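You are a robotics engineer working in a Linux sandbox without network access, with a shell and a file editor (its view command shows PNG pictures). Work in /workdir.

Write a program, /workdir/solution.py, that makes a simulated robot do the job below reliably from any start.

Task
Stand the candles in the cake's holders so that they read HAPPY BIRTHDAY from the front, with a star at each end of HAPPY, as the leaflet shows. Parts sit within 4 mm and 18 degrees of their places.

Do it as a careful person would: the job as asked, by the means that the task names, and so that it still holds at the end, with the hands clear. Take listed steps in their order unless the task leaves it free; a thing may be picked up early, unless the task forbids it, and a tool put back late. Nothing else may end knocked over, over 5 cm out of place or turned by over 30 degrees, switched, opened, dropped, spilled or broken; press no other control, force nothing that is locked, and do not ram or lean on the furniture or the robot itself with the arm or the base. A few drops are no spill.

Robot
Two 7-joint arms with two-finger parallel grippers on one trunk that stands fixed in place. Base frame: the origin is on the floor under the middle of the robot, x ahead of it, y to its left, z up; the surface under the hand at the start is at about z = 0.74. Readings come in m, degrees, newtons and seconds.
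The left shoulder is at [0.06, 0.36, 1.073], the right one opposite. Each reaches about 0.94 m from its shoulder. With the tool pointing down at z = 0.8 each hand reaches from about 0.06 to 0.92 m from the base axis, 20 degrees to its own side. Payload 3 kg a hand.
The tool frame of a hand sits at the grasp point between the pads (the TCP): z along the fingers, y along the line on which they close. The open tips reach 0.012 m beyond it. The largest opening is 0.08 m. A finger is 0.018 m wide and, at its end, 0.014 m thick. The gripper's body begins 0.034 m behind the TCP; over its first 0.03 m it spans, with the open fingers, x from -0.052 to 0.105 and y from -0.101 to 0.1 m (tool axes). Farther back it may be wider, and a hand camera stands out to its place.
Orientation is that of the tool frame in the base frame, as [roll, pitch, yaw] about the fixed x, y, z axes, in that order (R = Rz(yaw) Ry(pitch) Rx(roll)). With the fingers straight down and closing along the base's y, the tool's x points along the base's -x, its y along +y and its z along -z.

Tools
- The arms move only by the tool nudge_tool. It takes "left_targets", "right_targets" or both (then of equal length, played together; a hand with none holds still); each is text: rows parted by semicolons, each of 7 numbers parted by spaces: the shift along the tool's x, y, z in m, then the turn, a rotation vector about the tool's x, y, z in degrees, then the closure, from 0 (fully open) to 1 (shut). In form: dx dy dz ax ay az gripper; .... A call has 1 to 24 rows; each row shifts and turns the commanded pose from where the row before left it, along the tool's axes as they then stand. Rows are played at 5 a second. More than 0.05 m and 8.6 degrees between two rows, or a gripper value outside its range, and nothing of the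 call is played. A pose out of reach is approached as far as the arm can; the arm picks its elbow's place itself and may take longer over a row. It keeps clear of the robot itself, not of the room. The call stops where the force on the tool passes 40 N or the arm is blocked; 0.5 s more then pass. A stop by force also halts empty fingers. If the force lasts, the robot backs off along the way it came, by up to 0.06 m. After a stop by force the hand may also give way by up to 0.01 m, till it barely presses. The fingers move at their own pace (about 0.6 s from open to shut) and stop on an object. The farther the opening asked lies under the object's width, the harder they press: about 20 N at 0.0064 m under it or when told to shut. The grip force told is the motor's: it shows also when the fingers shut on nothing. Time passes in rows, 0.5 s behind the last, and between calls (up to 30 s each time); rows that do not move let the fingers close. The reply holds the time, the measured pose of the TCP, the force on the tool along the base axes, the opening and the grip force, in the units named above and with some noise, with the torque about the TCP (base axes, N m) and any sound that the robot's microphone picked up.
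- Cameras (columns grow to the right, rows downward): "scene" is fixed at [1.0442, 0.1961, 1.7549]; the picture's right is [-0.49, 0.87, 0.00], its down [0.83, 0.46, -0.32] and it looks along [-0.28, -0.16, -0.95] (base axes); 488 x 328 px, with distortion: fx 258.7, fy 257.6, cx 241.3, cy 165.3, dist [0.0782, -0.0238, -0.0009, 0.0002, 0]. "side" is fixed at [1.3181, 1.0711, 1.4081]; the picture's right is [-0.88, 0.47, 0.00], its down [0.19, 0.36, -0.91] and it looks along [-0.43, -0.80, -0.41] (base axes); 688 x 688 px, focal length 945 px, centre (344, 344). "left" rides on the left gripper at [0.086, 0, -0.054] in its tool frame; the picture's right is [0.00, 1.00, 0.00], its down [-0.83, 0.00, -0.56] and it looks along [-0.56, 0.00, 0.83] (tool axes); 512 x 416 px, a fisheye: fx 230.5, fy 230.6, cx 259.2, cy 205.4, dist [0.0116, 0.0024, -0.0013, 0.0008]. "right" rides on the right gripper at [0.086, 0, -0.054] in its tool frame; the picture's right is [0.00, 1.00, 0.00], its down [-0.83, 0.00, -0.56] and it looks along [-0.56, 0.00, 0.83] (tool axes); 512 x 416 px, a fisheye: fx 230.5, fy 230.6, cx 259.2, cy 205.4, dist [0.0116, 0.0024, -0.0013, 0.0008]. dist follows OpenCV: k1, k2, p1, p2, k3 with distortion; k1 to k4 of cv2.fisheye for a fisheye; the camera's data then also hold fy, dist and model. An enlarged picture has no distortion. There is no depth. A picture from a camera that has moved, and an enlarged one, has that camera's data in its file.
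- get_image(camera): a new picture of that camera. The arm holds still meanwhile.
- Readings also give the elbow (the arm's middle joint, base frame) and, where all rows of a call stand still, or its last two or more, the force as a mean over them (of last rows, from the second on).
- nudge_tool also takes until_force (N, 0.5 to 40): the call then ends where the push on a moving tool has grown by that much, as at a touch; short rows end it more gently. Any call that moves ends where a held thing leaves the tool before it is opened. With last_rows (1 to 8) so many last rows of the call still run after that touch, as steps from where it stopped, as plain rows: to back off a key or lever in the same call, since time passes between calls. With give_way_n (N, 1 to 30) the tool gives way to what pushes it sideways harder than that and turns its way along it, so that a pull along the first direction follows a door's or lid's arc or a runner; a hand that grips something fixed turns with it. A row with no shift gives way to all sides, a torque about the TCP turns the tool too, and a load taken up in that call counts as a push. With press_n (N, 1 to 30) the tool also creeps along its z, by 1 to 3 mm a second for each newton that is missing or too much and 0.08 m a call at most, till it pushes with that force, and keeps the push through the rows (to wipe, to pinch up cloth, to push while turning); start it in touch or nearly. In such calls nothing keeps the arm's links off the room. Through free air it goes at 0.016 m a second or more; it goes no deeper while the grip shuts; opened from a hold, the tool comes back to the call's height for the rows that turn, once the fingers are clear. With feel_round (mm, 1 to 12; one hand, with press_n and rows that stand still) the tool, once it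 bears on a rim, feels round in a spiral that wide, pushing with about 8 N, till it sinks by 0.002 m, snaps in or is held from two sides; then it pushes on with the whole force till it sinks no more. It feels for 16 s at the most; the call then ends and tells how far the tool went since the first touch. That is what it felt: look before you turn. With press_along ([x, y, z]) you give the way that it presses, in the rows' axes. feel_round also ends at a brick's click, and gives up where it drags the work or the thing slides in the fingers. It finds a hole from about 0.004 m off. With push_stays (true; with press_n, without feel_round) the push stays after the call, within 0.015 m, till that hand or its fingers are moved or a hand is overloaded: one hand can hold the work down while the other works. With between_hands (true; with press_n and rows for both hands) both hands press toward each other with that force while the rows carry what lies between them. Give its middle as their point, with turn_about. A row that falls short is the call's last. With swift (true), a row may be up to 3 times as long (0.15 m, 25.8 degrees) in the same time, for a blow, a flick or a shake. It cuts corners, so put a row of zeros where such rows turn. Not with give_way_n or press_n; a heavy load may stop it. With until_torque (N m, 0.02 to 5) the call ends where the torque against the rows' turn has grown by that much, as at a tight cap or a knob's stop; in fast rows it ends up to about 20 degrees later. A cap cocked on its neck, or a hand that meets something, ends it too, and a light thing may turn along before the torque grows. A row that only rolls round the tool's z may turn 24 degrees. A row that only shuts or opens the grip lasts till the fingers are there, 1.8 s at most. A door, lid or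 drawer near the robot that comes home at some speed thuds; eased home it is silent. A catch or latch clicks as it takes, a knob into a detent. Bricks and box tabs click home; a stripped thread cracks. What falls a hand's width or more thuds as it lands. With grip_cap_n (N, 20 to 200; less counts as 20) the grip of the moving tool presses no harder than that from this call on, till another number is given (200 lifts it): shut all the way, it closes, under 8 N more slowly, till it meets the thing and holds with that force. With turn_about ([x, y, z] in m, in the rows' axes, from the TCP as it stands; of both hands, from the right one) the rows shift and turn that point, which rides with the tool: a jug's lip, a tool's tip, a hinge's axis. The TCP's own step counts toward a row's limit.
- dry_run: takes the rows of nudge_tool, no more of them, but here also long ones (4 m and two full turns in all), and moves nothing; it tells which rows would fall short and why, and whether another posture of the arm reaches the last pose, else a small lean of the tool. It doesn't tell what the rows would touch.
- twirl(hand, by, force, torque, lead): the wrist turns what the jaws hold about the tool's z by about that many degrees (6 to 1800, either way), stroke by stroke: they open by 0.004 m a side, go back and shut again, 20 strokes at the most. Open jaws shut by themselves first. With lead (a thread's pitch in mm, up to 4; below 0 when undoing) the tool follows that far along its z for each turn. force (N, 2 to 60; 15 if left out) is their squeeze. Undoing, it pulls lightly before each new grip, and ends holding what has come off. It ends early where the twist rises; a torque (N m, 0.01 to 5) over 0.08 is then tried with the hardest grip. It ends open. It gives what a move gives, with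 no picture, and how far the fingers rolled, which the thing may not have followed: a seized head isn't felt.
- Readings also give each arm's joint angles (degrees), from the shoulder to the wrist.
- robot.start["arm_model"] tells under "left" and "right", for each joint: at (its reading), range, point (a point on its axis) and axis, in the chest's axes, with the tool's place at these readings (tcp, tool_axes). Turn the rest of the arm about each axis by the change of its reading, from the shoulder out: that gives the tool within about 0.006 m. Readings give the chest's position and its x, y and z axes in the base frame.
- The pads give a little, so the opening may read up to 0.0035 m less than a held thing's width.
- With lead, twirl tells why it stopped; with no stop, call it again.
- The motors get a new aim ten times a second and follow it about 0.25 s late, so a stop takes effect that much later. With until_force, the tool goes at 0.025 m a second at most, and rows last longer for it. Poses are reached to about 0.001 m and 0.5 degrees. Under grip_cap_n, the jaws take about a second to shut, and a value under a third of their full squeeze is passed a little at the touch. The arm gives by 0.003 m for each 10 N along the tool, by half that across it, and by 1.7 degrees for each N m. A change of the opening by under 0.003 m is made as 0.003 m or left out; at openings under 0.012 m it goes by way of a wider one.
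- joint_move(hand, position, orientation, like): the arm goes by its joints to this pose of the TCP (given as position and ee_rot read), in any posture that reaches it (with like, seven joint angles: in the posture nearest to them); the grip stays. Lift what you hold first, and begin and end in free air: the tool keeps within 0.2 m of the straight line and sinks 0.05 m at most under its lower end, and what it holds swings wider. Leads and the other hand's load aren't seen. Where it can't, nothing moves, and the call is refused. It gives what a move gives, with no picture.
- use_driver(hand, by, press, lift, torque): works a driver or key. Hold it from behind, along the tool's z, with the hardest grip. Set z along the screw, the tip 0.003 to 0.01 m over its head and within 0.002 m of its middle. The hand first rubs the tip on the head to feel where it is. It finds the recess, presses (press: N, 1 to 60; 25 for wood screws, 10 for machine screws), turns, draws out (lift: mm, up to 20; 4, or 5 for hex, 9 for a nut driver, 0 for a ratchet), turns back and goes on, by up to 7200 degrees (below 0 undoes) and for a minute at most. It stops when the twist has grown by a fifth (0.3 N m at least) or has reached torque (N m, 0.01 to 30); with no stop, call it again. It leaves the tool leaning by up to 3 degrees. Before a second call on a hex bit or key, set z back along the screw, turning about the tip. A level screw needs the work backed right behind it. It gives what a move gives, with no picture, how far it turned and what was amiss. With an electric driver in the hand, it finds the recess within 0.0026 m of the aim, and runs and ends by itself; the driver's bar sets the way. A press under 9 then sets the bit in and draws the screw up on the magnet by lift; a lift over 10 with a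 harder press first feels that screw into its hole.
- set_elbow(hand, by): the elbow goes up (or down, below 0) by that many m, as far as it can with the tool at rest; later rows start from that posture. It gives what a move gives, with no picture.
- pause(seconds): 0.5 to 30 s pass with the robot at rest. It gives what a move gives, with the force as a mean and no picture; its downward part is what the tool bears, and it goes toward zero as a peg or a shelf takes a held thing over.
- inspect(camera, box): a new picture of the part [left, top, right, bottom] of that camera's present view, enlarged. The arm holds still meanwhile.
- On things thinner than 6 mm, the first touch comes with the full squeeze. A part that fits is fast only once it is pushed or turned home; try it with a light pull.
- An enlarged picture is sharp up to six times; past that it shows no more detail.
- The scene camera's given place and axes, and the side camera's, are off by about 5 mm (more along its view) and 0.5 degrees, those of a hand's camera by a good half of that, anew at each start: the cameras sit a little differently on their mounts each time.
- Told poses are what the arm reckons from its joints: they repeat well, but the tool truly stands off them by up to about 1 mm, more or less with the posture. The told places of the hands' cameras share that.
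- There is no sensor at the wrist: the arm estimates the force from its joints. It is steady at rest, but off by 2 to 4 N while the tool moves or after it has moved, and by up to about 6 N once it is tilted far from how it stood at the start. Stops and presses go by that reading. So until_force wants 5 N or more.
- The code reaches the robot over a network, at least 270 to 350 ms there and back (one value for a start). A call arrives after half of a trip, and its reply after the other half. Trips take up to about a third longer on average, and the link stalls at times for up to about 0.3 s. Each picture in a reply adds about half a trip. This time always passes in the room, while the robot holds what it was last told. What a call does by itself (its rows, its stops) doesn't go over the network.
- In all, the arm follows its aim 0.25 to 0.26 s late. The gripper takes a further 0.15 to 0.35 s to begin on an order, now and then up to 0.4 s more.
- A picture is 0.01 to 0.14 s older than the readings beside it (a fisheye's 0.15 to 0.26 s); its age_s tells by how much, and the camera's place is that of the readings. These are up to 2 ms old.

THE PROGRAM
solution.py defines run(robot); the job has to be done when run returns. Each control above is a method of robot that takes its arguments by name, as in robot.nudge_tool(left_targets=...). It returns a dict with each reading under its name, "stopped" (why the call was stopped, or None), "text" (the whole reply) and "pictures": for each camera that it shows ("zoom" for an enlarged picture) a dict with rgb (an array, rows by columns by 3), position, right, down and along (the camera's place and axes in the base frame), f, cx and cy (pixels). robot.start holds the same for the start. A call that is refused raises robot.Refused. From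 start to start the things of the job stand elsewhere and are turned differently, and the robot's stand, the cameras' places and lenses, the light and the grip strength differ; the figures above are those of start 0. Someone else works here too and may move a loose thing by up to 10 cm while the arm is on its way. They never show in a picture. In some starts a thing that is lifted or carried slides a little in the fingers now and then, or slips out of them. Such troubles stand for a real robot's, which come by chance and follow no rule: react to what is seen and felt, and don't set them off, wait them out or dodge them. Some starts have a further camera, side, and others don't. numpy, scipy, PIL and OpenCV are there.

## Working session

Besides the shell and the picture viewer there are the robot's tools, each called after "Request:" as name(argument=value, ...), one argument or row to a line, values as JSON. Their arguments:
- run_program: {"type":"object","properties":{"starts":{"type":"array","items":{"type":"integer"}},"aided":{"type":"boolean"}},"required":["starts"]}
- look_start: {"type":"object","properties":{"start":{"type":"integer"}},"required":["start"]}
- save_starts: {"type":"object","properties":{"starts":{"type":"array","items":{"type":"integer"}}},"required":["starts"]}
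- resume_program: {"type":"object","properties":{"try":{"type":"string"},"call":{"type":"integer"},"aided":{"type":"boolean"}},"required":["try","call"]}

Start 0 reads:
clock: 0.0
left_position: [0.603, 0.3149, 1.1117]
left_ee_rot: [-179.9, -0.1, 180.0]
left_contact_force: [0.0, 0.0, 0.0]
left_wrist_torque: [0.0, 0.0, 0.0]
left_width: 0.0799
left_finger_force: 0.1
left_joint angles: [4.7, -2.0, 0.1, 114.9, 0.1, 67.2, 4.7]
left_elbow: [0.131, 0.3541, 1.3921]
right_position: [0.4987, -0.1269, 1.1092]
right_ee_rot: [180.0, 0.0, -180.0]
right_contact_force: [0.0, 0.0, 0.0]
right_wrist_torque: [0.0, 0.0, 0.0]
right_width: 0.0799
right_finger_force: 0.1
right_joint angles: [22.4, -10.3, 5.3, 124.5, 1.0, 65.8, 27.2]
right_elbow: [0.079, -0.344, 1.3989]
chest position: [0.0001, 0.0001, 1.0731]
chest axes: [[1.0, 0.0, 0.0], [0.0, 1.0, 0.0], [0.0, 0.0, 1.0]]
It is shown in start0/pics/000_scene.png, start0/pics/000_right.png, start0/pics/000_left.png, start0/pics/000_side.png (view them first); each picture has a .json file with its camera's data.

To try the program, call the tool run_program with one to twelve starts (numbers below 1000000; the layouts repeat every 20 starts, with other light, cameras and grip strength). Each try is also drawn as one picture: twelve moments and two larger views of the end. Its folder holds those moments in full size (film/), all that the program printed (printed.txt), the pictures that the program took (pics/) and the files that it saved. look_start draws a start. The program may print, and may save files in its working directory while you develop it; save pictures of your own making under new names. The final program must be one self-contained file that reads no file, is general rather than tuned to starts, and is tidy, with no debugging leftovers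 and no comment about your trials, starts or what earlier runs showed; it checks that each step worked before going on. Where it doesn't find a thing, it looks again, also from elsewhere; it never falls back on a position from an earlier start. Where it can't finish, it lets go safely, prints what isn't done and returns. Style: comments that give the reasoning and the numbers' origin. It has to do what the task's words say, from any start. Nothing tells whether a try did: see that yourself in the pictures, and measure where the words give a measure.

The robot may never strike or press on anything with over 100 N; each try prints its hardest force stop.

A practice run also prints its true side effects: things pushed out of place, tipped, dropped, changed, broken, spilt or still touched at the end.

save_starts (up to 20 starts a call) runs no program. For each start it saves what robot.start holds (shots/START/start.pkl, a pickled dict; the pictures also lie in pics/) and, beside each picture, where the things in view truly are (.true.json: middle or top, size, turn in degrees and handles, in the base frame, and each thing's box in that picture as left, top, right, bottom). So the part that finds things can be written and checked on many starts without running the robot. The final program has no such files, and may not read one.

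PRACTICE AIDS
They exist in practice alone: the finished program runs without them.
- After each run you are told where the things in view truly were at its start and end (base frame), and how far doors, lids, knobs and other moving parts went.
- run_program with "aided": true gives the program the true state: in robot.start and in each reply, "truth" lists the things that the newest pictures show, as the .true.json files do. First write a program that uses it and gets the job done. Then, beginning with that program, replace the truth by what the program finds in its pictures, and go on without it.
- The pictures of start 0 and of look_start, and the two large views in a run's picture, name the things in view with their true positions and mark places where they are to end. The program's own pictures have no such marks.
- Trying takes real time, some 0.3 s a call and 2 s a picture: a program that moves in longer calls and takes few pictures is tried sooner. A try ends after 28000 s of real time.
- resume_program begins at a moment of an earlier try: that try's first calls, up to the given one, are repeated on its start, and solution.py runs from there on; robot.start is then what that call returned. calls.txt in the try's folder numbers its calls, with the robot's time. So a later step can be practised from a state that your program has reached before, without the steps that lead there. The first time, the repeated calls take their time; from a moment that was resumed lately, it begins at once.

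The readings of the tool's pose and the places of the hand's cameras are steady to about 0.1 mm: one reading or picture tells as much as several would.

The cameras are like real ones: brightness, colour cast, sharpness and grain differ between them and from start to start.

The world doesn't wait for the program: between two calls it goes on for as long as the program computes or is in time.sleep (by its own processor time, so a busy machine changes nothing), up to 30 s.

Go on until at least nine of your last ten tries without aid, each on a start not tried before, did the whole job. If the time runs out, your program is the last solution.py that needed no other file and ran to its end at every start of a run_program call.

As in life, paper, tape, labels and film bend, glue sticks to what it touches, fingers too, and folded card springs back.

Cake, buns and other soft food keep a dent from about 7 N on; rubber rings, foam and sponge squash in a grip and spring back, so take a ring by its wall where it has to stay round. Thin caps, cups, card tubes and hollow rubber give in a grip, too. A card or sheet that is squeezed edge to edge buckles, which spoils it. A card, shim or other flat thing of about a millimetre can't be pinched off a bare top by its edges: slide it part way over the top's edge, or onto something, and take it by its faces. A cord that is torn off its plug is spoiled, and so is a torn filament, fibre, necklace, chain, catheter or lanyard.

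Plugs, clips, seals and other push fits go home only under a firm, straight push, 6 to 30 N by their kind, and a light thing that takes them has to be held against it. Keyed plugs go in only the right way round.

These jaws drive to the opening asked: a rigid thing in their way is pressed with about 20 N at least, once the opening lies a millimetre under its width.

```bash
cd /workdir; ls -laR . | head -50; for f in start0/pics/*.json; do echo $f; cat $f; echo; done; nproc; free -g; python3 -c "import cv2, scipy, numpy, sys; print(cv2.__version__, scipy.__version__, numpy.__version__, sys.version)"; pip list 2>/dev/null
```

```text
.:
total 16
drwxr-xr-x  4 agent agent 4096 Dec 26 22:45 .
drwxr-xr-x 22 root  root  4096 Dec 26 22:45 ..
drwxr-xr-x  2 agent agent 4096 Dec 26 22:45 pics
drwxr-xr-x  3 agent agent 4096 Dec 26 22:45 start0

./pics:
total 8
drwxr-xr-x 2 agent agent 4096 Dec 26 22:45 .
drwxr-xr-x 4 agent agent 4096 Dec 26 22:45 ..

./start0:
total 12
drwxr-xr-x 3 agent agent 4096 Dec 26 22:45 .
drwxr-xr-x 4 agent agent 4096 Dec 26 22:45 ..
drwxr-xr-x 2 agent agent 4096 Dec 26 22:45 pics

./start0/pics:
total 1624
drwxr-xr-x 2 agent agent   4096 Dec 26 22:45 .
drwxr-xr-x 3 agent agent   4096 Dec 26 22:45 ..
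-rw-r--r-- 1 agent agent    271 Jan  1  1970 000_left.json
-rw-r--r-- 1 agent agent 333491 Jan  1  1970 000_left.png
-rw-r--r-- 1 agent agent    272 Jan  1  1970 000_right.json
-rw-r--r-- 1 agent agent 291495 Jan  1  1970 000_right.png
-rw-r--r-- 1 agent agent    274 Jan  1  1970 000_scene.json
-rw-r--r-- 1 agent agent 289215 Jan  1  1970 000_scene.png
-rw-r--r-- 1 agent agent    197 Jan  1  1970 000_side.json
-rw-r--r-- 1 agent agent 716695 Jan  1  1970 000_side.png
start0/pics/000_left.json
{"position": [0.5167, 0.3147, 1.166], "right": [-0.0005, 1.0, -0.002], "down": [0.8274, 0.0016, 0.5617], "along": [0.5617, -0.0014, -0.8274], "f": 230.5, "cx": 259.2, "cy": 205.4, "fy": 230.6, "dist": [0.0116, 0.0024, -0.0013, 0.0008], "model": "fisheye", "age_s": 0.208}
start0/pics/000_right.json
{"position": [0.4129, -0.1263, 1.1636], "right": [0.0002, 1.0, -0.001], "down": [0.8269, 0.0003, 0.5624], "along": [0.5624, -0.0009, -0.8269], "f": 230.5, "cx": 259.2, "cy": 205.4, "fy": 230.6, "dist": [0.0116, 0.0024, -0.0013, 0.0008], "model": "fisheye", "age_s": 0.207}
start0/pics/000_scene.json
{"position": [1.0442, 0.1961, 1.7549], "right": [-0.486, 0.874, 0.0], "down": [0.828, 0.4604, -0.3201], "along": [-0.2798, -0.1555, -0.9474], "f": 258.7, "cx": 241.3, "cy": 165.3, "fy": 257.6, "dist": [0.0782, -0.0238, -0.0009, 0.0002, 0], "model": "radial", "age_s": 0.087}
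start0/pics/000_side.json
{"position": [1.3181, 1.0711, 1.4081], "right": [-0.882, 0.4713, 0.0], "down": [0.1931, 0.3613, -0.9122], "along": [-0.4299, -0.8046, -0.4097], "f": 945.1, "cx": 344.0, "cy": 344.0, "age_s": 0.078}
2
               total        used        free      shared  buff/cache   available
Mem:               3           0           3           0           0           3
Swap:              0           0           0
4.12.0 1.16.1 2.3.5 3.13.15 (main, Aug  5 2026, 12:25:43) [GCC 15.3.0]
```

View /workdir/start0/pics/000_scene.png

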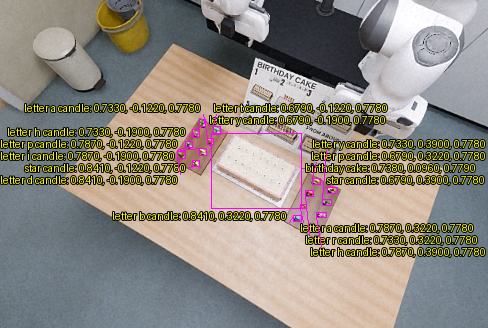

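View /workdir/start0/pics/000_right.png

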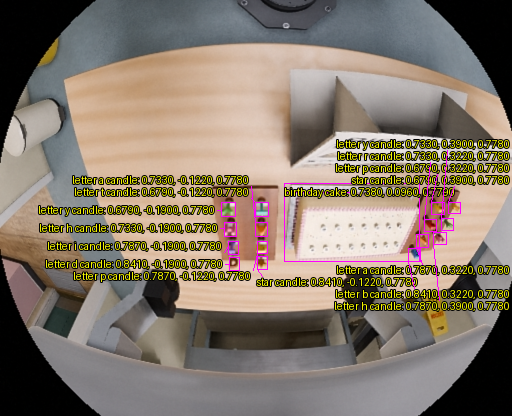

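View /workdir/start0/pics/000_left.png

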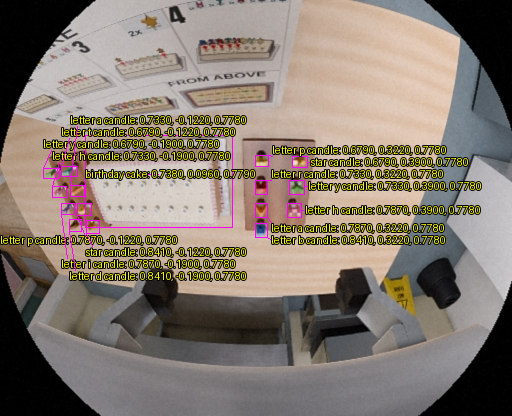

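View /workdir/start0/pics/000_side.png

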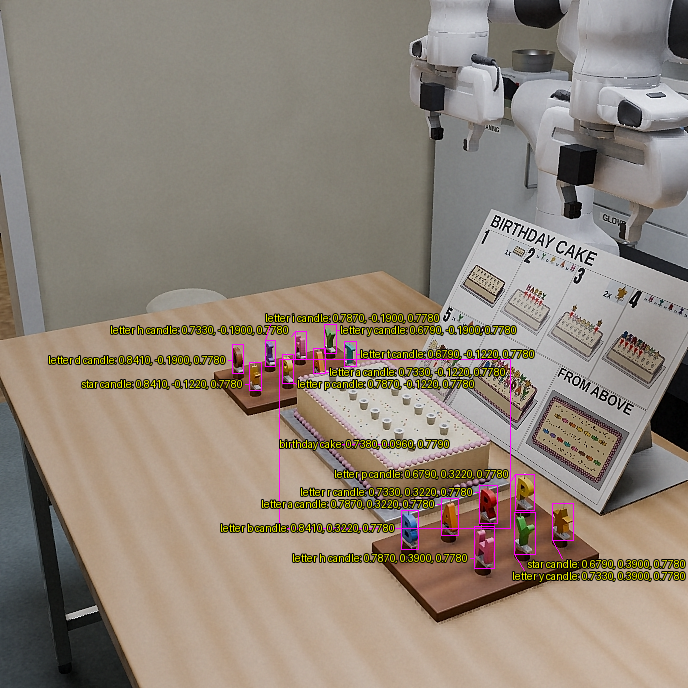

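Request:
save_starts(
  starts=[0,1,2,3,4,5,6,7,8,9,10,11,12,13,14,15,16,17,18,19],
)

```text
shots/0: start.pkl, pics/000_scene.true.json, pics/000_right.true.json, pics/000_left.true.json, pics/000_side.true.json
shots/1: start.pkl, pics/000_scene.true.json, pics/000_right.true.json, pics/000_left.true.json, pics/000_side.true.json
shots/2: start.pkl, pics/000_scene.true.json, pics/000_right.true.json, pics/000_left.true.json, pics/000_side.true.json
shots/3: start.pkl, pics/000_scene.true.json, pics/000_right.true.json, pics/000_left.true.json, pics/000_side.true.json
shots/4: start.pkl, pics/000_scene.true.json, pics/000_right.true.json, pics/000_left.true.json, pics/000_side.true.json
shots/5: start.pkl, pics/000_scene.true.json, pics/000_right.true.json, pics/000_left.true.json, pics/000_side.true.json
shots/6: start.pkl, pics/000_scene.true.json, pics/000_right.true.json, pics/000_left.true.json, pics/000_side.true.json
shots/7: start.pkl, pics/000_scene.true.json, pics/000_right.true.json, pics/000_left.true.json, pics/000_side.true.json
shots/8: start.pkl, pics/000_scene.true.json, pics/000_right.true.json, pics/000_left.true.json, pics/000_side.true.json
shots/9: start.pkl, pics/000_scene.true.json, pics/000_right.true.json, pics/000_left.true.json, pics/000_side.true.json
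shots/10: start.pkl, pics/000_scene.true.json, pics/000_right.true.json, pics/000_left.true.json, pics/000_side.true.json
shots/11: start.pkl, pics/000_scene.true.json, pics/000_right.true.json, pics/000_left.true.json, pics/000_side.true.json
shots/12: start.pkl, pics/000_scene.true.json, pics/000_right.true.json, pics/000_left.true.json, pics/000_side.true.json
shots/13: start.pkl, pics/000_scene.true.json, pics/000_right.true.json, pics/000_left.true.json, pics/000_side.true.json
shots/14: start.pkl, pics/000_scene.true.json, pics/000_right.true.json, pics/000_left.true.json, pics/000_side.true.json
shots/15: start.pkl, pics/000_scene.true.json, pics/000_right.true.json, pics/000_left.true.json, pics/000_side.true.json
shots/16: start.pkl, pics/000_scene.true.json, pics/000_right.true.json, pics/000_left.true.json, pics/000_side.true.json
shots/17: start.pkl, pics/000_scene.true.json, pics/000_right.true.json, pics/000_left.true.json, pics/000_side.true.json
shots/18: start.pkl, pics/000_scene.true.json, pics/000_right.true.json, pics/000_left.true.json, pics/000_side.true.json
shots/19: start.pkl, pics/000_scene.true.json, pics/000_right.true.json, pics/000_left.true.json, pics/000_side.true.json
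```

```bash
cd /workdir; ls -R shots/0; cat shots/0/pics/000_scene.true.json; echo; python3 -c "
import pickle
d=pickle.load(open('shots/0/start.pkl','rb'))
for k,v in d.items():
    if k=='pictures':
        for c,p in v.items(): print(c,{kk:(vv if kk!='rgb' else vv.shape) for kk,vv in p.items()})
    else: print(k,':',v)
"
```

```text
shots/0:
pics
start.pkl

shots/0/pics:
000_left.json
000_left.png
000_left.true.json
000_right.json
000_right.png
000_right.true.json
000_scene.json
000_scene.png
000_scene.true.json
000_side.json
000_side.png
000_side.true.json
{"time_s": 0.0, "things": [{"name": "birthday cake", "centre": [0.738, 0.096, 0.779], "size": [0.316, 0.186, 0.078], "yaw": 90.0, "tilt": 0, "foot_top_z": [0.74, 0.818], "box": [211, 133, 301, 208]}, {"name": "star candle", "centre": [0.679, 0.39, 0.778], "size": [0.026, 0.008, 0.047], "yaw": 90.0, "tilt": 0, "foot_top_z": [0.754, 0.801], "box": [327, 187, 337, 193]}, {"name": "letter h candle", "centre": [0.733, -0.19, 0.778], "size": [0.024, 0.008, 0.047], "yaw": 90.0, "tilt": 0, "foot_top_z": [0.754, 0.801], "box": [192, 129, 199, 137]}, {"name": "letter a candle", "centre": [0.787, 0.322, 0.778], "size": [0.024, 0.008, 0.047], "yaw": 90.0, "tilt": 0, "foot_top_z": [0.754, 0.801], "box": [300, 204, 306, 208]}, {"name": "letter p candle", "centre": [0.787, -0.122, 0.778], "size": [0.024, 0.008, 0.047], "yaw": 90.0, "tilt": 0, "foot_top_z": [0.754, 0.801], "box": [199, 148, 206, 155]}, {"name": "letter p candle", "centre": [0.679, 0.322, 0.778], "size": [0.024, 0.008, 0.047], "yaw": 90.0, "tilt": 0, "foot_top_z": [0.754, 0.801], "box": [312, 178, 320, 184]}, {"name": "letter y candle", "centre": [0.679, -0.19, 0.778], "size": [0.024, 0.008, 0.047], "yaw": 90.0, "tilt": 0, "foot_top_z": [0.754, 0.801], "box": [199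, 119, 205, 126]}, {"name": "star candle", "centre": [0.841, -0.122, 0.778], "size": [0.026, 0.008, 0.047], "yaw": 90.0, "tilt": 0, "foot_top_z": [0.754, 0.801], "box": [192, 160, 199, 166]}, {"name": "letter b candle", "centre": [0.841, 0.322, 0.778], "size": [0.024, 0.008, 0.047], "yaw": 90.0, "tilt": 0, "foot_top_z": [0.754, 0.801], "box": [293, 215, 301, 221]}, {"name": "letter i candle", "centre": [0.787, -0.19, 0.778], "size": [0.024, 0.008, 0.047], "yaw": 90.0, "tilt": 0, "foot_top_z": [0.754, 0.801], "box": [185, 141, 192, 147]}, {"name": "letter r candle", "centre": [0.733, 0.322, 0.778], "size": [0.024, 0.008, 0.047], "yaw": 90.0, "tilt": 0, "foot_top_z": [0.754, 0.801], "box": [305, 190, 313, 196]}, {"name": "letter t candle", "centre": [0.679, -0.122, 0.778], "size": [0.024, 0.008, 0.047], "yaw": 90.0, "tilt": 0, "foot_top_z": [0.754, 0.801], "box": [213, 126, 220, 134]}, {"name": "letter h candle", "centre": [0.787, 0.39, 0.778], "size": [0.024, 0.008, 0.047], "yaw": 90.0, "tilt": 0, "foot_top_z": [0.754, 0.801], "box": [316, 212, 326, 217]}, {"name": "letter d candle", "centre": [0.841, -0.19, 0.778], "size": [0.024, 0.008, 0.047], "yaw": 90.0, "tilt": 0, "foot_top_z": [0.754, 0.801], "box": [177, 151, 185, 158]}, {"name": "letter a candle", "centre": [0.733, -0.122, 0.778], "size": [0.024, 0.008, 0.047], "yaw": 90.0, "tilt": 0, "foot_top_z": [0.754, 0.801], "box": [207, 138, 213, 144]}, {"name": "letter y candle", "centre": [0.733, 0.39, 0.778], "size": [0.024, 0.008, 0.047], "yaw": 90.0, "tilt": 0, "foot_top_z": [0.754, 0.801], "box": [322, 199, 331, 205]}]}
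stopped : None
text : clock: 0.0
left_position: [0.603, 0.3149, 1.1117]
left_ee_rot: [-179.9, -0.1, 180.0]
left_contact_force: [0.0, 0.0, 0.0]
left_wrist_torque: [0.0, 0.0, 0.0]
left_width: 0.0799
left_finger_force: 0.1
left_joint angles: [4.7, -2.0, 0.1, 114.9, 0.1, 67.2, 4.7]
left_elbow: [0.131, 0.3541, 1.3921]
right_position: [0.4987, -0.1269, 1.1092]
right_ee_rot: [180.0, 0.0, -180.0]
right_contact_force: [0.0, 0.0, 0.0]
right_wrist_torque: [0.0, 0.0, 0.0]
right_width: 0.0799
right_finger_force: 0.1
right_joint angles: [22.4, -10.3, 5.3, 124.5, 1.0, 65.8, 27.2]
right_elbow: [0.079, -0.344, 1.3989]
chest position: [0.0001, 0.0001, 1.0731]
chest axes: [[1.0, 0.0, 0.0], [0.0, 1.0, 0.0], [0.0, 0.0, 1.0]]
clock : 0.0
left_position : [0.603, 0.3149, 1.1117]
left_ee_rot : [-179.9, -0.1, 180.0]
left_contact_force : [0.0, 0.0, 0.0]
left_wrist_torque : [0.0, 0.0, 0.0]
left_width : 0.0799
left_finger_force : 0.1
left_joint angles : [4.7, -2.0, 0.1, 114.9, 0.1, 67.2, 4.7]
left_elbow : [0.131, 0.3541, 1.3921]
right_position : [0.4987, -0.1269, 1.1092]
right_ee_rot : [180.0, 0.0, -180.0]
right_contact_force : [0.0, 0.0, 0.0]
right_wrist_torque : [0.0, 0.0, 0.0]
right_width : 0.0799
right_finger_force : 0.1
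right_joint angles : [22.4, -10.3, 5.3, 124.5, 1.0, 65.8, 27.2]
right_elbow : [0.079, -0.344, 1.3989]
chest position : [0.0001, 0.0001, 1.0731]
chest axes : [[1.0, 0.0, 0.0], [0.0, 1.0, 0.0], [0.0, 0.0, 1.0]]
scene {'position': array([1.0442, 0.1961, 1.7549]), 'right': array([-0.486,  0.874,  0.   ]), 'down': array([ 0.828 ,  0.4604, -0.3201]), 'along': array([-0.2798, -0.1555, -0.9474]), 'f': 258.7, 'cx': 241.3, 'cy': 165.3, 'fy': 257.6, 'dist': array([ 0.0782, -0.0238, -0.0009,  0.0002,  0.    ]), 'model': 'radial', 'age_s': 0.087, 'rgb': (328, 488, 3)}
right {'position': array([ 0.4129, -0.1263,  1.1636]), 'right': array([ 2.e-04,  1.e+00, -1.e-03]), 'down': array([8.269e-01, 3.000e-04, 5.624e-01]), 'along': array([ 0.5624, -0.0009, -0.8269]), 'f': 230.5, 'cx': 259.2, 'cy': 205.4, 'fy': 230.6, 'dist': array([ 0.0116,  0.0024, -0.0013,  0.0008]), 'model': 'fisheye', 'age_s': 0.207, 'rgb': (416, 512, 3)}
left {'position': array([0.5167, 0.3147, 1.166 ]), 'right': array([-5.e-04,  1.e+00, -2.e-03]), 'down': array([0.8274, 0.0016, 0.5617]), 'along': array([ 0.5617, -0.0014, -0.8274]), 'f': 230.5, 'cx': 259.2, 'cy': 205.4, 'fy': 230.6, 'dist': array([ 0.0116,  0.0024, -0.0013,  0.0008]), 'model': 'fisheye', 'age_s': 0.208, 'rgb': (416, 512, 3)}
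side {'position': array([1.3181, 1.0711, 1.4081]), 'right': array([-0.882 ,  0.4713,  0.    ]), 'down': array([ 0.1931,  0.3613, -0.9122]), 'along': array([-0.4299, -0.8046, -0.4097]), 'f': 945.1, 'cx': 344.0, 'cy': 344.0, 'age_s': 0.078, 'rgb': (688, 688, 3)}
arm_model : {'left': {'at': [4.65, -2.03, 0.06, 114.85, 0.11, 67.23, 4.69], 'range': [[-164.0, 164.0], [-99.0, 99.0], [-164.0, 164.0], [6.0, 174.0], [-164.0, 164.0], [-33.0, 179.0], [-209.0, 119.0]], 'point': [[0.06, 0.36, 0.0], [0.06, 0.36, 0.0], [0.0489, 0.3609, 0.3158], [0.131, 0.3541, 0.3187], [0.5157, 0.3224, 0.2458], [0.5157, 0.3224, 0.2458], [0.6032, 0.315, 0.1387]], 'axis': [[0.0, 0.0, -1.0], [0.0811, 0.9967, 0.0], [0.0353, -0.0029, -0.9994], [0.0822, 0.9966, 0.0], [-0.9186, 0.0758, 0.3879], [0.0815, 0.9967, -0.0017], [0.0011, 0.0016, 1.0]], 'slides': [False, False, False, False, False, False, False], 'tcp': [0.6031, 0.3149, 0.0387], 'tool_axes': [[-1.0, -0.0002, 0.0011], [-0.0002, 1.0, -0.0016], [-0.0011, -0.0016, -1.0]]}, 'right': {'at': [22.37, -10.31, 5.33, 124.51, 1.04, 65.79, 27.21], 'range': [[-164.0, 164.0], [-99.0, 99.0], [-164.0, 164.0], [6.0, 174.0], [-164.0, 164.0], [-33.0, 179.0], [-209.0, 119.0]], 'point': [[0.06, -0.36, 0.0], [0.06, -0.36, 0.0], [0.0077, -0.3815, 0.3109], [0.0795, -0.3437, 0.3256], [0.4204, -0.1669, 0.2432], [0.4204, -0.1669, 0.2432], [0.4986, -0.1267, 0.1361]], 'axis': [[0.0, 0.0, 1.0], [-0.3805, 0.9248, 0.0], [-0.1656, -0.0681, 0.9838], [-0.4634, 0.886, -0.0166], [0.8111, 0.4166, -0.4106], [-0.4568, 0.8895, 0.0], [-0.0005, -0.0003, -1.0]], 'slides': [False, False, False, False, False, False, False], 'tcp': [0.4986, -0.1268, 0.0361], 'tool_axes': [[-1.0, 0.0004, 0.0005], [0.0004, 1.0, -0.0003], [-0.0005, -0.0003, -1.0]]}}
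```

```bash
cd /workdir; python3 -c "
import pickle, json,glob
for s in range(20):
    d=pickle.load(open(f'shots/{s}/start.pkl','rb'))
    th={}
    allt=[]
    for f in glob.glob(f'shots/{s}/pics/*.true.json'):
        for t in json.load(open(f))['things']:
            th[(t['name'],tuple(t['centre']))]=t
    print('==',s,list(d['pictures']),d['left_position'],d['right_position'],d['left_ee_rot'],d['right_ee_rot'],d['chest position'])
    for k,t in sorted(th.items(),key=lambda kv:(round(kv[0][1][1],1),kv[0][1][0])):
        if 'cake' in t['name'] or 'candle' not in t['name']: print('   ',t['name'],t['centre'],t['size'],t['yaw'],t['foot_top_z'])
    print('   ',' '.join(f\"{t['name'].replace('letter ','').replace(' candle','')}({t['centre'][0]:.3f},{t['centre'][1]:.3f},{t['yaw']:.0f})\" for k,t in sorted(th.items(),key=lambda kv:(kv[0][1][1],kv[0][1][0])) if 'candle' in t['name']), [t['foot_top_z'] for t in th.values() if 'candle' in t['name']][0])
"
```

```text
== 0 ['scene', 'right', 'left', 'side'] [0.603, 0.3149, 1.1117] [0.4987, -0.1269, 1.1092] [-179.9, -0.1, 180.0] [180.0, 0.0, -180.0] [0.0001, 0.0001, 1.0731]
    birthday cake [0.738, 0.096, 0.779] [0.316, 0.186, 0.078] 90.0 [0.74, 0.818]
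    y(0.679,-0.190,90) h(0.733,-0.190,90) i(0.787,-0.190,90) d(0.841,-0.190,90) t(0.679,-0.122,90) a(0.733,-0.122,90) p(0.787,-0.122,90) star(0.841,-0.122,90) p(0.679,0.322,90) r(0.733,0.322,90) a(0.787,0.322,90) b(0.841,0.322,90) star(0.679,0.390,90) y(0.733,0.390,90) h(0.787,0.390,90) [0.754, 0.801]
== 1 ['scene', 'right', 'left', 'side'] [0.4925, 0.2851, 1.0486] [0.5425, -0.2184, 1.0935] [-180.0, 0.0, 180.0] [179.9, -0.1, 179.9] [-0.0002, 0.0002, 1.073]
    birthday cake [0.623, 0.001, 0.779] [0.316, 0.186, 0.078] 92.0 [0.74, 0.818]
    y(0.529,-0.290,90) h(0.583,-0.290,90) i(0.637,-0.290,90) d(0.691,-0.290,90) t(0.529,-0.222,90) a(0.583,-0.222,90) p(0.637,-0.222,90) star(0.691,-0.222,90) p(0.529,0.222,90) r(0.583,0.222,90) a(0.637,0.222,90) b(0.691,0.222,90) star(0.529,0.290,90) y(0.583,0.290,90) h(0.637,0.290,90) [0.754, 0.801]
== 2 ['scene', 'right', 'left', 'side'] [0.4638, 0.3011, 1.1077] [0.6779, -0.1472, 1.0728] [180.0, 0.0, -179.9] [180.0, 0.0, 180.0] [0.0001, -0.0, 1.0729]
    birthday cake [0.731, 0.102, 0.779] [0.316, 0.186, 0.078] 86.0 [0.74, 0.818]
    y(0.629,-0.190,90) h(0.683,-0.190,90) i(0.737,-0.190,90) d(0.791,-0.190,90) t(0.629,-0.122,90) a(0.683,-0.122,90) p(0.737,-0.122,90) star(0.791,-0.122,90) p(0.625,0.320,92) r(0.679,0.322,92) a(0.733,0.323,92) b(0.787,0.325,92) star(0.623,0.389,92) y(0.677,0.390,92) h(0.731,0.391,92) [0.754, 0.801]
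== 3 ['scene', 'right', 'left', 'side'] [0.4483, 0.3161, 1.0893] [0.5036, -0.1563, 1.0819] [-180.0, 0.1, -180.0] [-180.0, 0.0, -180.0] [0.0, -0.0001, 1.0731]
    birthday cake [0.626, 0.052, 0.779] [0.316, 0.186, 0.078] 93.0 [0.74, 0.818]
    y(0.579,-0.240,90) h(0.633,-0.240,90) i(0.687,-0.240,90) d(0.741,-0.240,90) t(0.579,-0.172,90) a(0.633,-0.172,90) p(0.687,-0.172,90) star(0.741,-0.172,90) p(0.579,0.272,90) r(0.633,0.272,90) a(0.687,0.272,90) b(0.741,0.272,90) star(0.579,0.340,90) y(0.633,0.340,90) h(0.687,0.340,90) [0.754, 0.801]
== 4 ['scene', 'right', 'left', 'side'] [0.5235, 0.3584, 1.0678] [0.4138, -0.5861, 1.0934] [-179.9, 0.0, 179.9] [179.9, -0.1, 179.9] [-0.0, -0.0001, 1.0729]
    birthday cake [0.702, 0.091, 0.779] [0.316, 0.186, 0.078] 91.0 [0.74, 0.818]
    y(0.629,-0.190,90) h(0.683,-0.190,90) i(0.737,-0.190,90) d(0.791,-0.190,90) t(0.629,-0.122,90) a(0.683,-0.122,90) p(0.737,-0.122,90) star(0.791,-0.122,90) p(0.629,0.322,90) r(0.683,0.322,90) a(0.737,0.322,90) b(0.791,0.322,90) star(0.629,0.390,90) y(0.683,0.390,90) h(0.737,0.390,90) [0.754, 0.801]
== 5 ['scene', 'right', 'left', 'side'] [0.5387, 0.3644, 1.0425] [0.5695, -0.2174, 1.0685] [180.0, 0.0, 180.0] [-180.0, 0.0, -180.0] [0.0001, 0.0, 1.0729]
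    birthday cake [0.673, 0.055, 0.779] [0.316, 0.186, 0.078] 86.0 [0.74, 0.818]
    y(0.579,-0.240,90) h(0.633,-0.240,90) i(0.687,-0.240,90) d(0.741,-0.240,90) t(0.579,-0.172,90) a(0.633,-0.172,90) p(0.687,-0.172,90) star(0.741,-0.172,90) p(0.579,0.272,90) r(0.633,0.272,90) a(0.687,0.272,90) b(0.741,0.272,90) star(0.579,0.340,90) y(0.633,0.340,90) h(0.687,0.340,90) [0.754, 0.801]
== 6 ['scene', 'right', 'left', 'side'] [0.4686, 0.21, 1.0605] [0.6058, -0.2157, 1.0252] [179.8, 0.0, 179.9] [180.0, 0.0, -180.0] [0.0, 0.0, 1.0729]
    birthday cake [0.645, -0.052, 0.779] [0.316, 0.186, 0.078] 92.0 [0.74, 0.818]
    y(0.579,-0.340,90) h(0.633,-0.340,90) i(0.687,-0.340,90) d(0.741,-0.340,90) t(0.579,-0.272,90) a(0.633,-0.272,90) p(0.687,-0.272,90) star(0.741,-0.272,90) p(0.579,0.172,90) r(0.633,0.172,90) a(0.687,0.172,90) b(0.741,0.172,90) star(0.579,0.240,90) y(0.633,0.240,90) h(0.687,0.240,90) [0.754, 0.801]
== 7 ['scene', 'right', 'left', 'side'] [0.4245, 0.3353, 1.1008] [0.5286, -0.139, 1.0874] [-180.0, 0.0, 180.0] [-180.0, 0.1, -179.9] [-0.0001, 0.0, 1.0728]
    birthday cake [0.607, 0.111, 0.779] [0.316, 0.186, 0.078] 90.0 [0.74, 0.818]
    y(0.529,-0.190,90) h(0.583,-0.190,90) i(0.637,-0.190,90) d(0.691,-0.190,90) t(0.529,-0.122,90) a(0.583,-0.122,90) p(0.637,-0.122,90) star(0.691,-0.122,90) p(0.529,0.322,90) r(0.583,0.322,90) a(0.637,0.322,90) b(0.691,0.322,90) star(0.529,0.390,90) y(0.583,0.390,90) h(0.637,0.390,90) [0.754, 0.801]
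== 8 ['scene', 'right', 'left', 'side'] [0.5897, 0.148, 1.0667] [0.5835, -0.286, 1.0886] [-180.0, 0.0, -180.0] [180.0, 0.0, 180.0] [-0.0001, -0.0, 1.0731]
    birthday cake [0.601, -0.098, 0.779] [0.316, 0.186, 0.078] 84.0 [0.74, 0.818]
    y(0.529,-0.390,90) h(0.583,-0.390,90) i(0.637,-0.390,90) d(0.691,-0.390,90) t(0.529,-0.322,90) a(0.583,-0.322,90) p(0.637,-0.322,90) star(0.691,-0.322,90) p(0.529,0.122,90) r(0.583,0.122,90) a(0.637,0.122,90) b(0.691,0.122,90) star(0.529,0.190,90) y(0.583,0.190,90) h(0.637,0.190,90) [0.754, 0.801]
== 9 ['scene', 'right', 'left', 'side'] [0.462, 0.254, 1.0413] [0.4643, -0.2215, 1.0574] [-180.0, 0.0, -180.0] [179.8, 0.0, 179.9] [-0.0001, -0.0001, 1.073]
    birthday cake [0.625, 0.001, 0.779] [0.316, 0.186, 0.078] 91.0 [0.74, 0.818]
    d(0.686,-0.289,87) i(0.632,-0.287,87) h(0.578,-0.285,87) y(0.524,-0.282,87) star(0.689,-0.221,87) p(0.635,-0.219,87) a(0.581,-0.217,87) t(0.527,-0.214,87) b(0.690,0.213,90) p(0.528,0.214,90) r(0.582,0.214,90) a(0.636,0.214,90) h(0.637,0.281,90) star(0.529,0.282,90) y(0.583,0.282,90) [0.754, 0.801]
== 10 ['scene', 'right', 'left', 'side'] [0.6128, 0.2086, 1.0664] [0.6021, -0.2591, 1.0518] [180.0, 0.0, 180.0] [-180.0, 0.0, -179.9] [-0.0, -0.0, 1.0731]
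    birthday cake [0.765, -0.06, 0.779] [0.316, 0.186, 0.078] 91.0 [0.74, 0.818]
    y(0.679,-0.340,90) h(0.733,-0.340,90) i(0.787,-0.340,90) d(0.841,-0.340,90) t(0.679,-0.272,90) a(0.733,-0.272,90) p(0.787,-0.272,90) star(0.841,-0.272,90) p(0.679,0.172,90) r(0.733,0.172,90) a(0.787,0.172,90) b(0.841,0.172,90) star(0.679,0.240,90) y(0.733,0.240,90) h(0.787,0.240,90) [0.754, 0.801]
== 11 ['scene', 'right', 'left', 'side'] [0.4768, 0.2312, 1.0489] [0.6014, -0.2317, 1.0887] [179.9, 0.0, 180.0] [180.0, 0.0, 180.0] [0.0, 0.0001, 1.0728]
    birthday cake [0.573, -0.053, 0.779] [0.316, 0.186, 0.078] 89.0 [0.74, 0.818]
    d(0.690,-0.342,89) i(0.636,-0.341,89) h(0.582,-0.340,89) y(0.528,-0.338,89) star(0.692,-0.274,89) p(0.638,-0.273,89) a(0.584,-0.272,89) t(0.530,-0.270,89) p(0.529,0.172,90) r(0.583,0.172,90) a(0.637,0.172,90) b(0.691,0.172,90) star(0.529,0.240,90) y(0.583,0.240,90) h(0.637,0.240,90) [0.754, 0.801]
== 12 ['scene', 'right', 'left', 'side'] [0.6021, 0.1963, 1.0856] [0.5813, -0.3131, 1.0233] [180.0, 0.0, 180.0] [180.0, 0.0, 180.0] [0.0001, -0.0003, 1.0732]
    birthday cake [0.62, -0.091, 0.779] [0.316, 0.186, 0.078] 90.0 [0.74, 0.818]
    y(0.579,-0.390,90) h(0.633,-0.390,90) i(0.687,-0.390,90) d(0.741,-0.390,90) t(0.579,-0.322,90) a(0.633,-0.322,90) p(0.687,-0.322,90) star(0.741,-0.322,90) p(0.575,0.123,90) r(0.629,0.123,90) a(0.683,0.124,90) b(0.737,0.124,90) star(0.574,0.191,90) y(0.628,0.192,90) h(0.682,0.192,90) [0.754, 0.801]
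== 13 ['scene', 'right', 'left', 'side'] [0.4868, 0.235, 1.0105] [0.6485, -0.2395, 1.1034] [180.0, 0.0, 179.9] [179.9, 0.0, 179.9] [-0.0001, 0.0002, 1.073]
    birthday cake [0.601, -0.006, 0.779] [0.316, 0.186, 0.078] 92.0 [0.74, 0.818]
    y(0.529,-0.290,90) h(0.583,-0.290,90) i(0.637,-0.290,90) d(0.691,-0.290,90) t(0.529,-0.222,90) a(0.583,-0.222,90) p(0.637,-0.222,90) star(0.691,-0.222,90) p(0.529,0.222,90) r(0.583,0.222,90) a(0.637,0.222,90) b(0.691,0.222,90) star(0.529,0.290,90) y(0.583,0.290,90) h(0.637,0.290,90) [0.754, 0.801]
== 14 ['scene', 'right', 'left', 'side'] [0.6554, 0.163, 1.109] [0.4917, -0.2152, 1.0754] [180.0, 0.0, 180.0] [180.0, -0.1, 180.0] [0.0001, -0.0, 1.073]
    birthday cake [0.62, -0.091, 0.779] [0.316, 0.186, 0.078] 93.0 [0.74, 0.818]
    y(0.529,-0.390,90) h(0.583,-0.390,90) i(0.637,-0.390,90) d(0.691,-0.390,90) t(0.529,-0.322,90) a(0.583,-0.322,90) p(0.637,-0.322,90) star(0.691,-0.322,90) p(0.529,0.122,90) r(0.583,0.122,90) a(0.637,0.122,90) b(0.691,0.122,90) star(0.529,0.190,90) y(0.583,0.190,90) h(0.637,0.190,90) [0.754, 0.801]
== 15 ['scene', 'right', 'left', 'side'] [0.4733, 0.2502, 1.0161] [0.581, -0.1626, 1.043] [-180.0, 0.0, -179.9] [-180.0, -0.1, -179.9] [-0.0001, -0.0001, 1.0731]
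    birthday cake [0.577, 0.003, 0.779] [0.316, 0.186, 0.078] 94.0 [0.74, 0.818]
    y(0.529,-0.290,90) h(0.583,-0.290,90) i(0.637,-0.290,90) d(0.691,-0.290,90) t(0.529,-0.222,90) a(0.583,-0.222,90) p(0.637,-0.222,90) star(0.691,-0.222,90) p(0.529,0.222,90) r(0.583,0.222,90) a(0.637,0.222,90) b(0.691,0.222,90) star(0.529,0.290,90) y(0.583,0.290,90) h(0.637,0.290,90) [0.754, 0.801]
== 16 ['scene', 'right', 'left', 'side'] [0.4627, 0.2721, 1.0776] [0.4933, -0.1984, 1.111] [-180.0, 0.0, 180.0] [180.0, 0.0, 180.0] [0.0001, 0.0, 1.0731]
    birthday cake [0.714, 0.044, 0.779] [0.316, 0.186, 0.078] 92.0 [0.74, 0.818]
    y(0.629,-0.240,90) h(0.683,-0.240,90) i(0.737,-0.240,90) d(0.791,-0.240,90) t(0.629,-0.172,90) a(0.683,-0.172,90) p(0.737,-0.172,90) star(0.791,-0.172,90) p(0.629,0.272,90) r(0.683,0.272,90) a(0.737,0.272,90) b(0.791,0.272,90) star(0.629,0.340,90) y(0.683,0.340,90) h(0.737,0.340,90) [0.754, 0.801]
== 17 ['scene', 'right', 'left', 'side'] [0.4963, 0.3001, 1.0444] [0.6641, -0.1884, 1.0299] [180.0, 0.0, -179.9] [-180.0, 0.0, -179.9] [0.0002, -0.0001, 1.073]
    birthday cake [0.686, 0.045, 0.779] [0.316, 0.186, 0.078] 87.0 [0.74, 0.818]
    y(0.629,-0.240,90) h(0.683,-0.240,90) i(0.737,-0.240,90) d(0.791,-0.240,90) t(0.629,-0.172,90) a(0.683,-0.172,90) p(0.737,-0.172,90) star(0.791,-0.172,90) p(0.629,0.272,90) r(0.683,0.272,90) a(0.737,0.272,90) b(0.791,0.272,90) star(0.629,0.340,90) y(0.683,0.340,90) h(0.737,0.340,90) [0.754, 0.801]
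== 18 ['scene', 'right', 'left', 'side'] [0.5922, 0.2641, 1.0201] [0.4847, -0.1909, 1.0515] [-180.0, 0.0, -179.9] [180.0, 0.0, 180.0] [-0.0001, -0.0001, 1.0728]
    birthday cake [0.625, -0.04, 0.779] [0.316, 0.186, 0.078] 91.0 [0.74, 0.818]
    d(0.686,-0.335,89) i(0.632,-0.334,89) h(0.578,-0.333,89) y(0.524,-0.331,89) star(0.688,-0.267,89) p(0.634,-0.266,89) a(0.580,-0.264,89) t(0.526,-0.263,89) p(0.529,0.172,90) r(0.583,0.172,90) a(0.637,0.172,90) b(0.691,0.172,90) star(0.529,0.240,90) y(0.583,0.240,90) h(0.637,0.240,90) [0.754, 0.801]
== 19 ['scene', 'right', 'left', 'side'] [0.5704, 0.3275, 1.0791] [0.5233, -0.1359, 1.0085] [180.0, 0.0, 180.0] [-180.0, 0.0, 180.0] [-0.0, 0.0, 1.073]
    birthday cake [0.724, 0.049, 0.779] [0.316, 0.186, 0.078] 89.0 [0.74, 0.818]
    d(0.791,-0.235,89) h(0.683,-0.234,89) i(0.737,-0.234,89) y(0.629,-0.233,89) star(0.792,-0.167,89) a(0.684,-0.166,89) p(0.738,-0.166,89) t(0.630,-0.165,89) p(0.629,0.272,90) r(0.683,0.272,90) a(0.737,0.272,90) b(0.791,0.272,90) star(0.629,0.340,90) y(0.683,0.340,90) h(0.737,0.340,90) [0.754, 0.801]
```

```bash
cd /workdir; mkdir -p my; python3 -c "
import pickle, cv2, numpy as np
ims=[]
for s in range(20):
    d=pickle.load(open(f'shots/{s}/start.pkl','rb'))
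    ims.append(cv2.resize(d['pictures']['scene']['rgb'][:,:,::-1],(488,328)))
M=np.vstack([np.hstack(ims[i*4:i*4+4]) for i in range(5)])
cv2.imwrite('my/scenes.png',M)
d=pickle.load(open(f'shots/0/start.pkl','rb'))
im=d['pictures']['side']['rgb'][:,:,::-1]
cv2.imwrite('my/side0.png',cv2.resize(im[200:640,200:688],None,fx=3,fy=3,interpolation=cv2.INTER_CUBIC))
"
```

```text
(no output)
```

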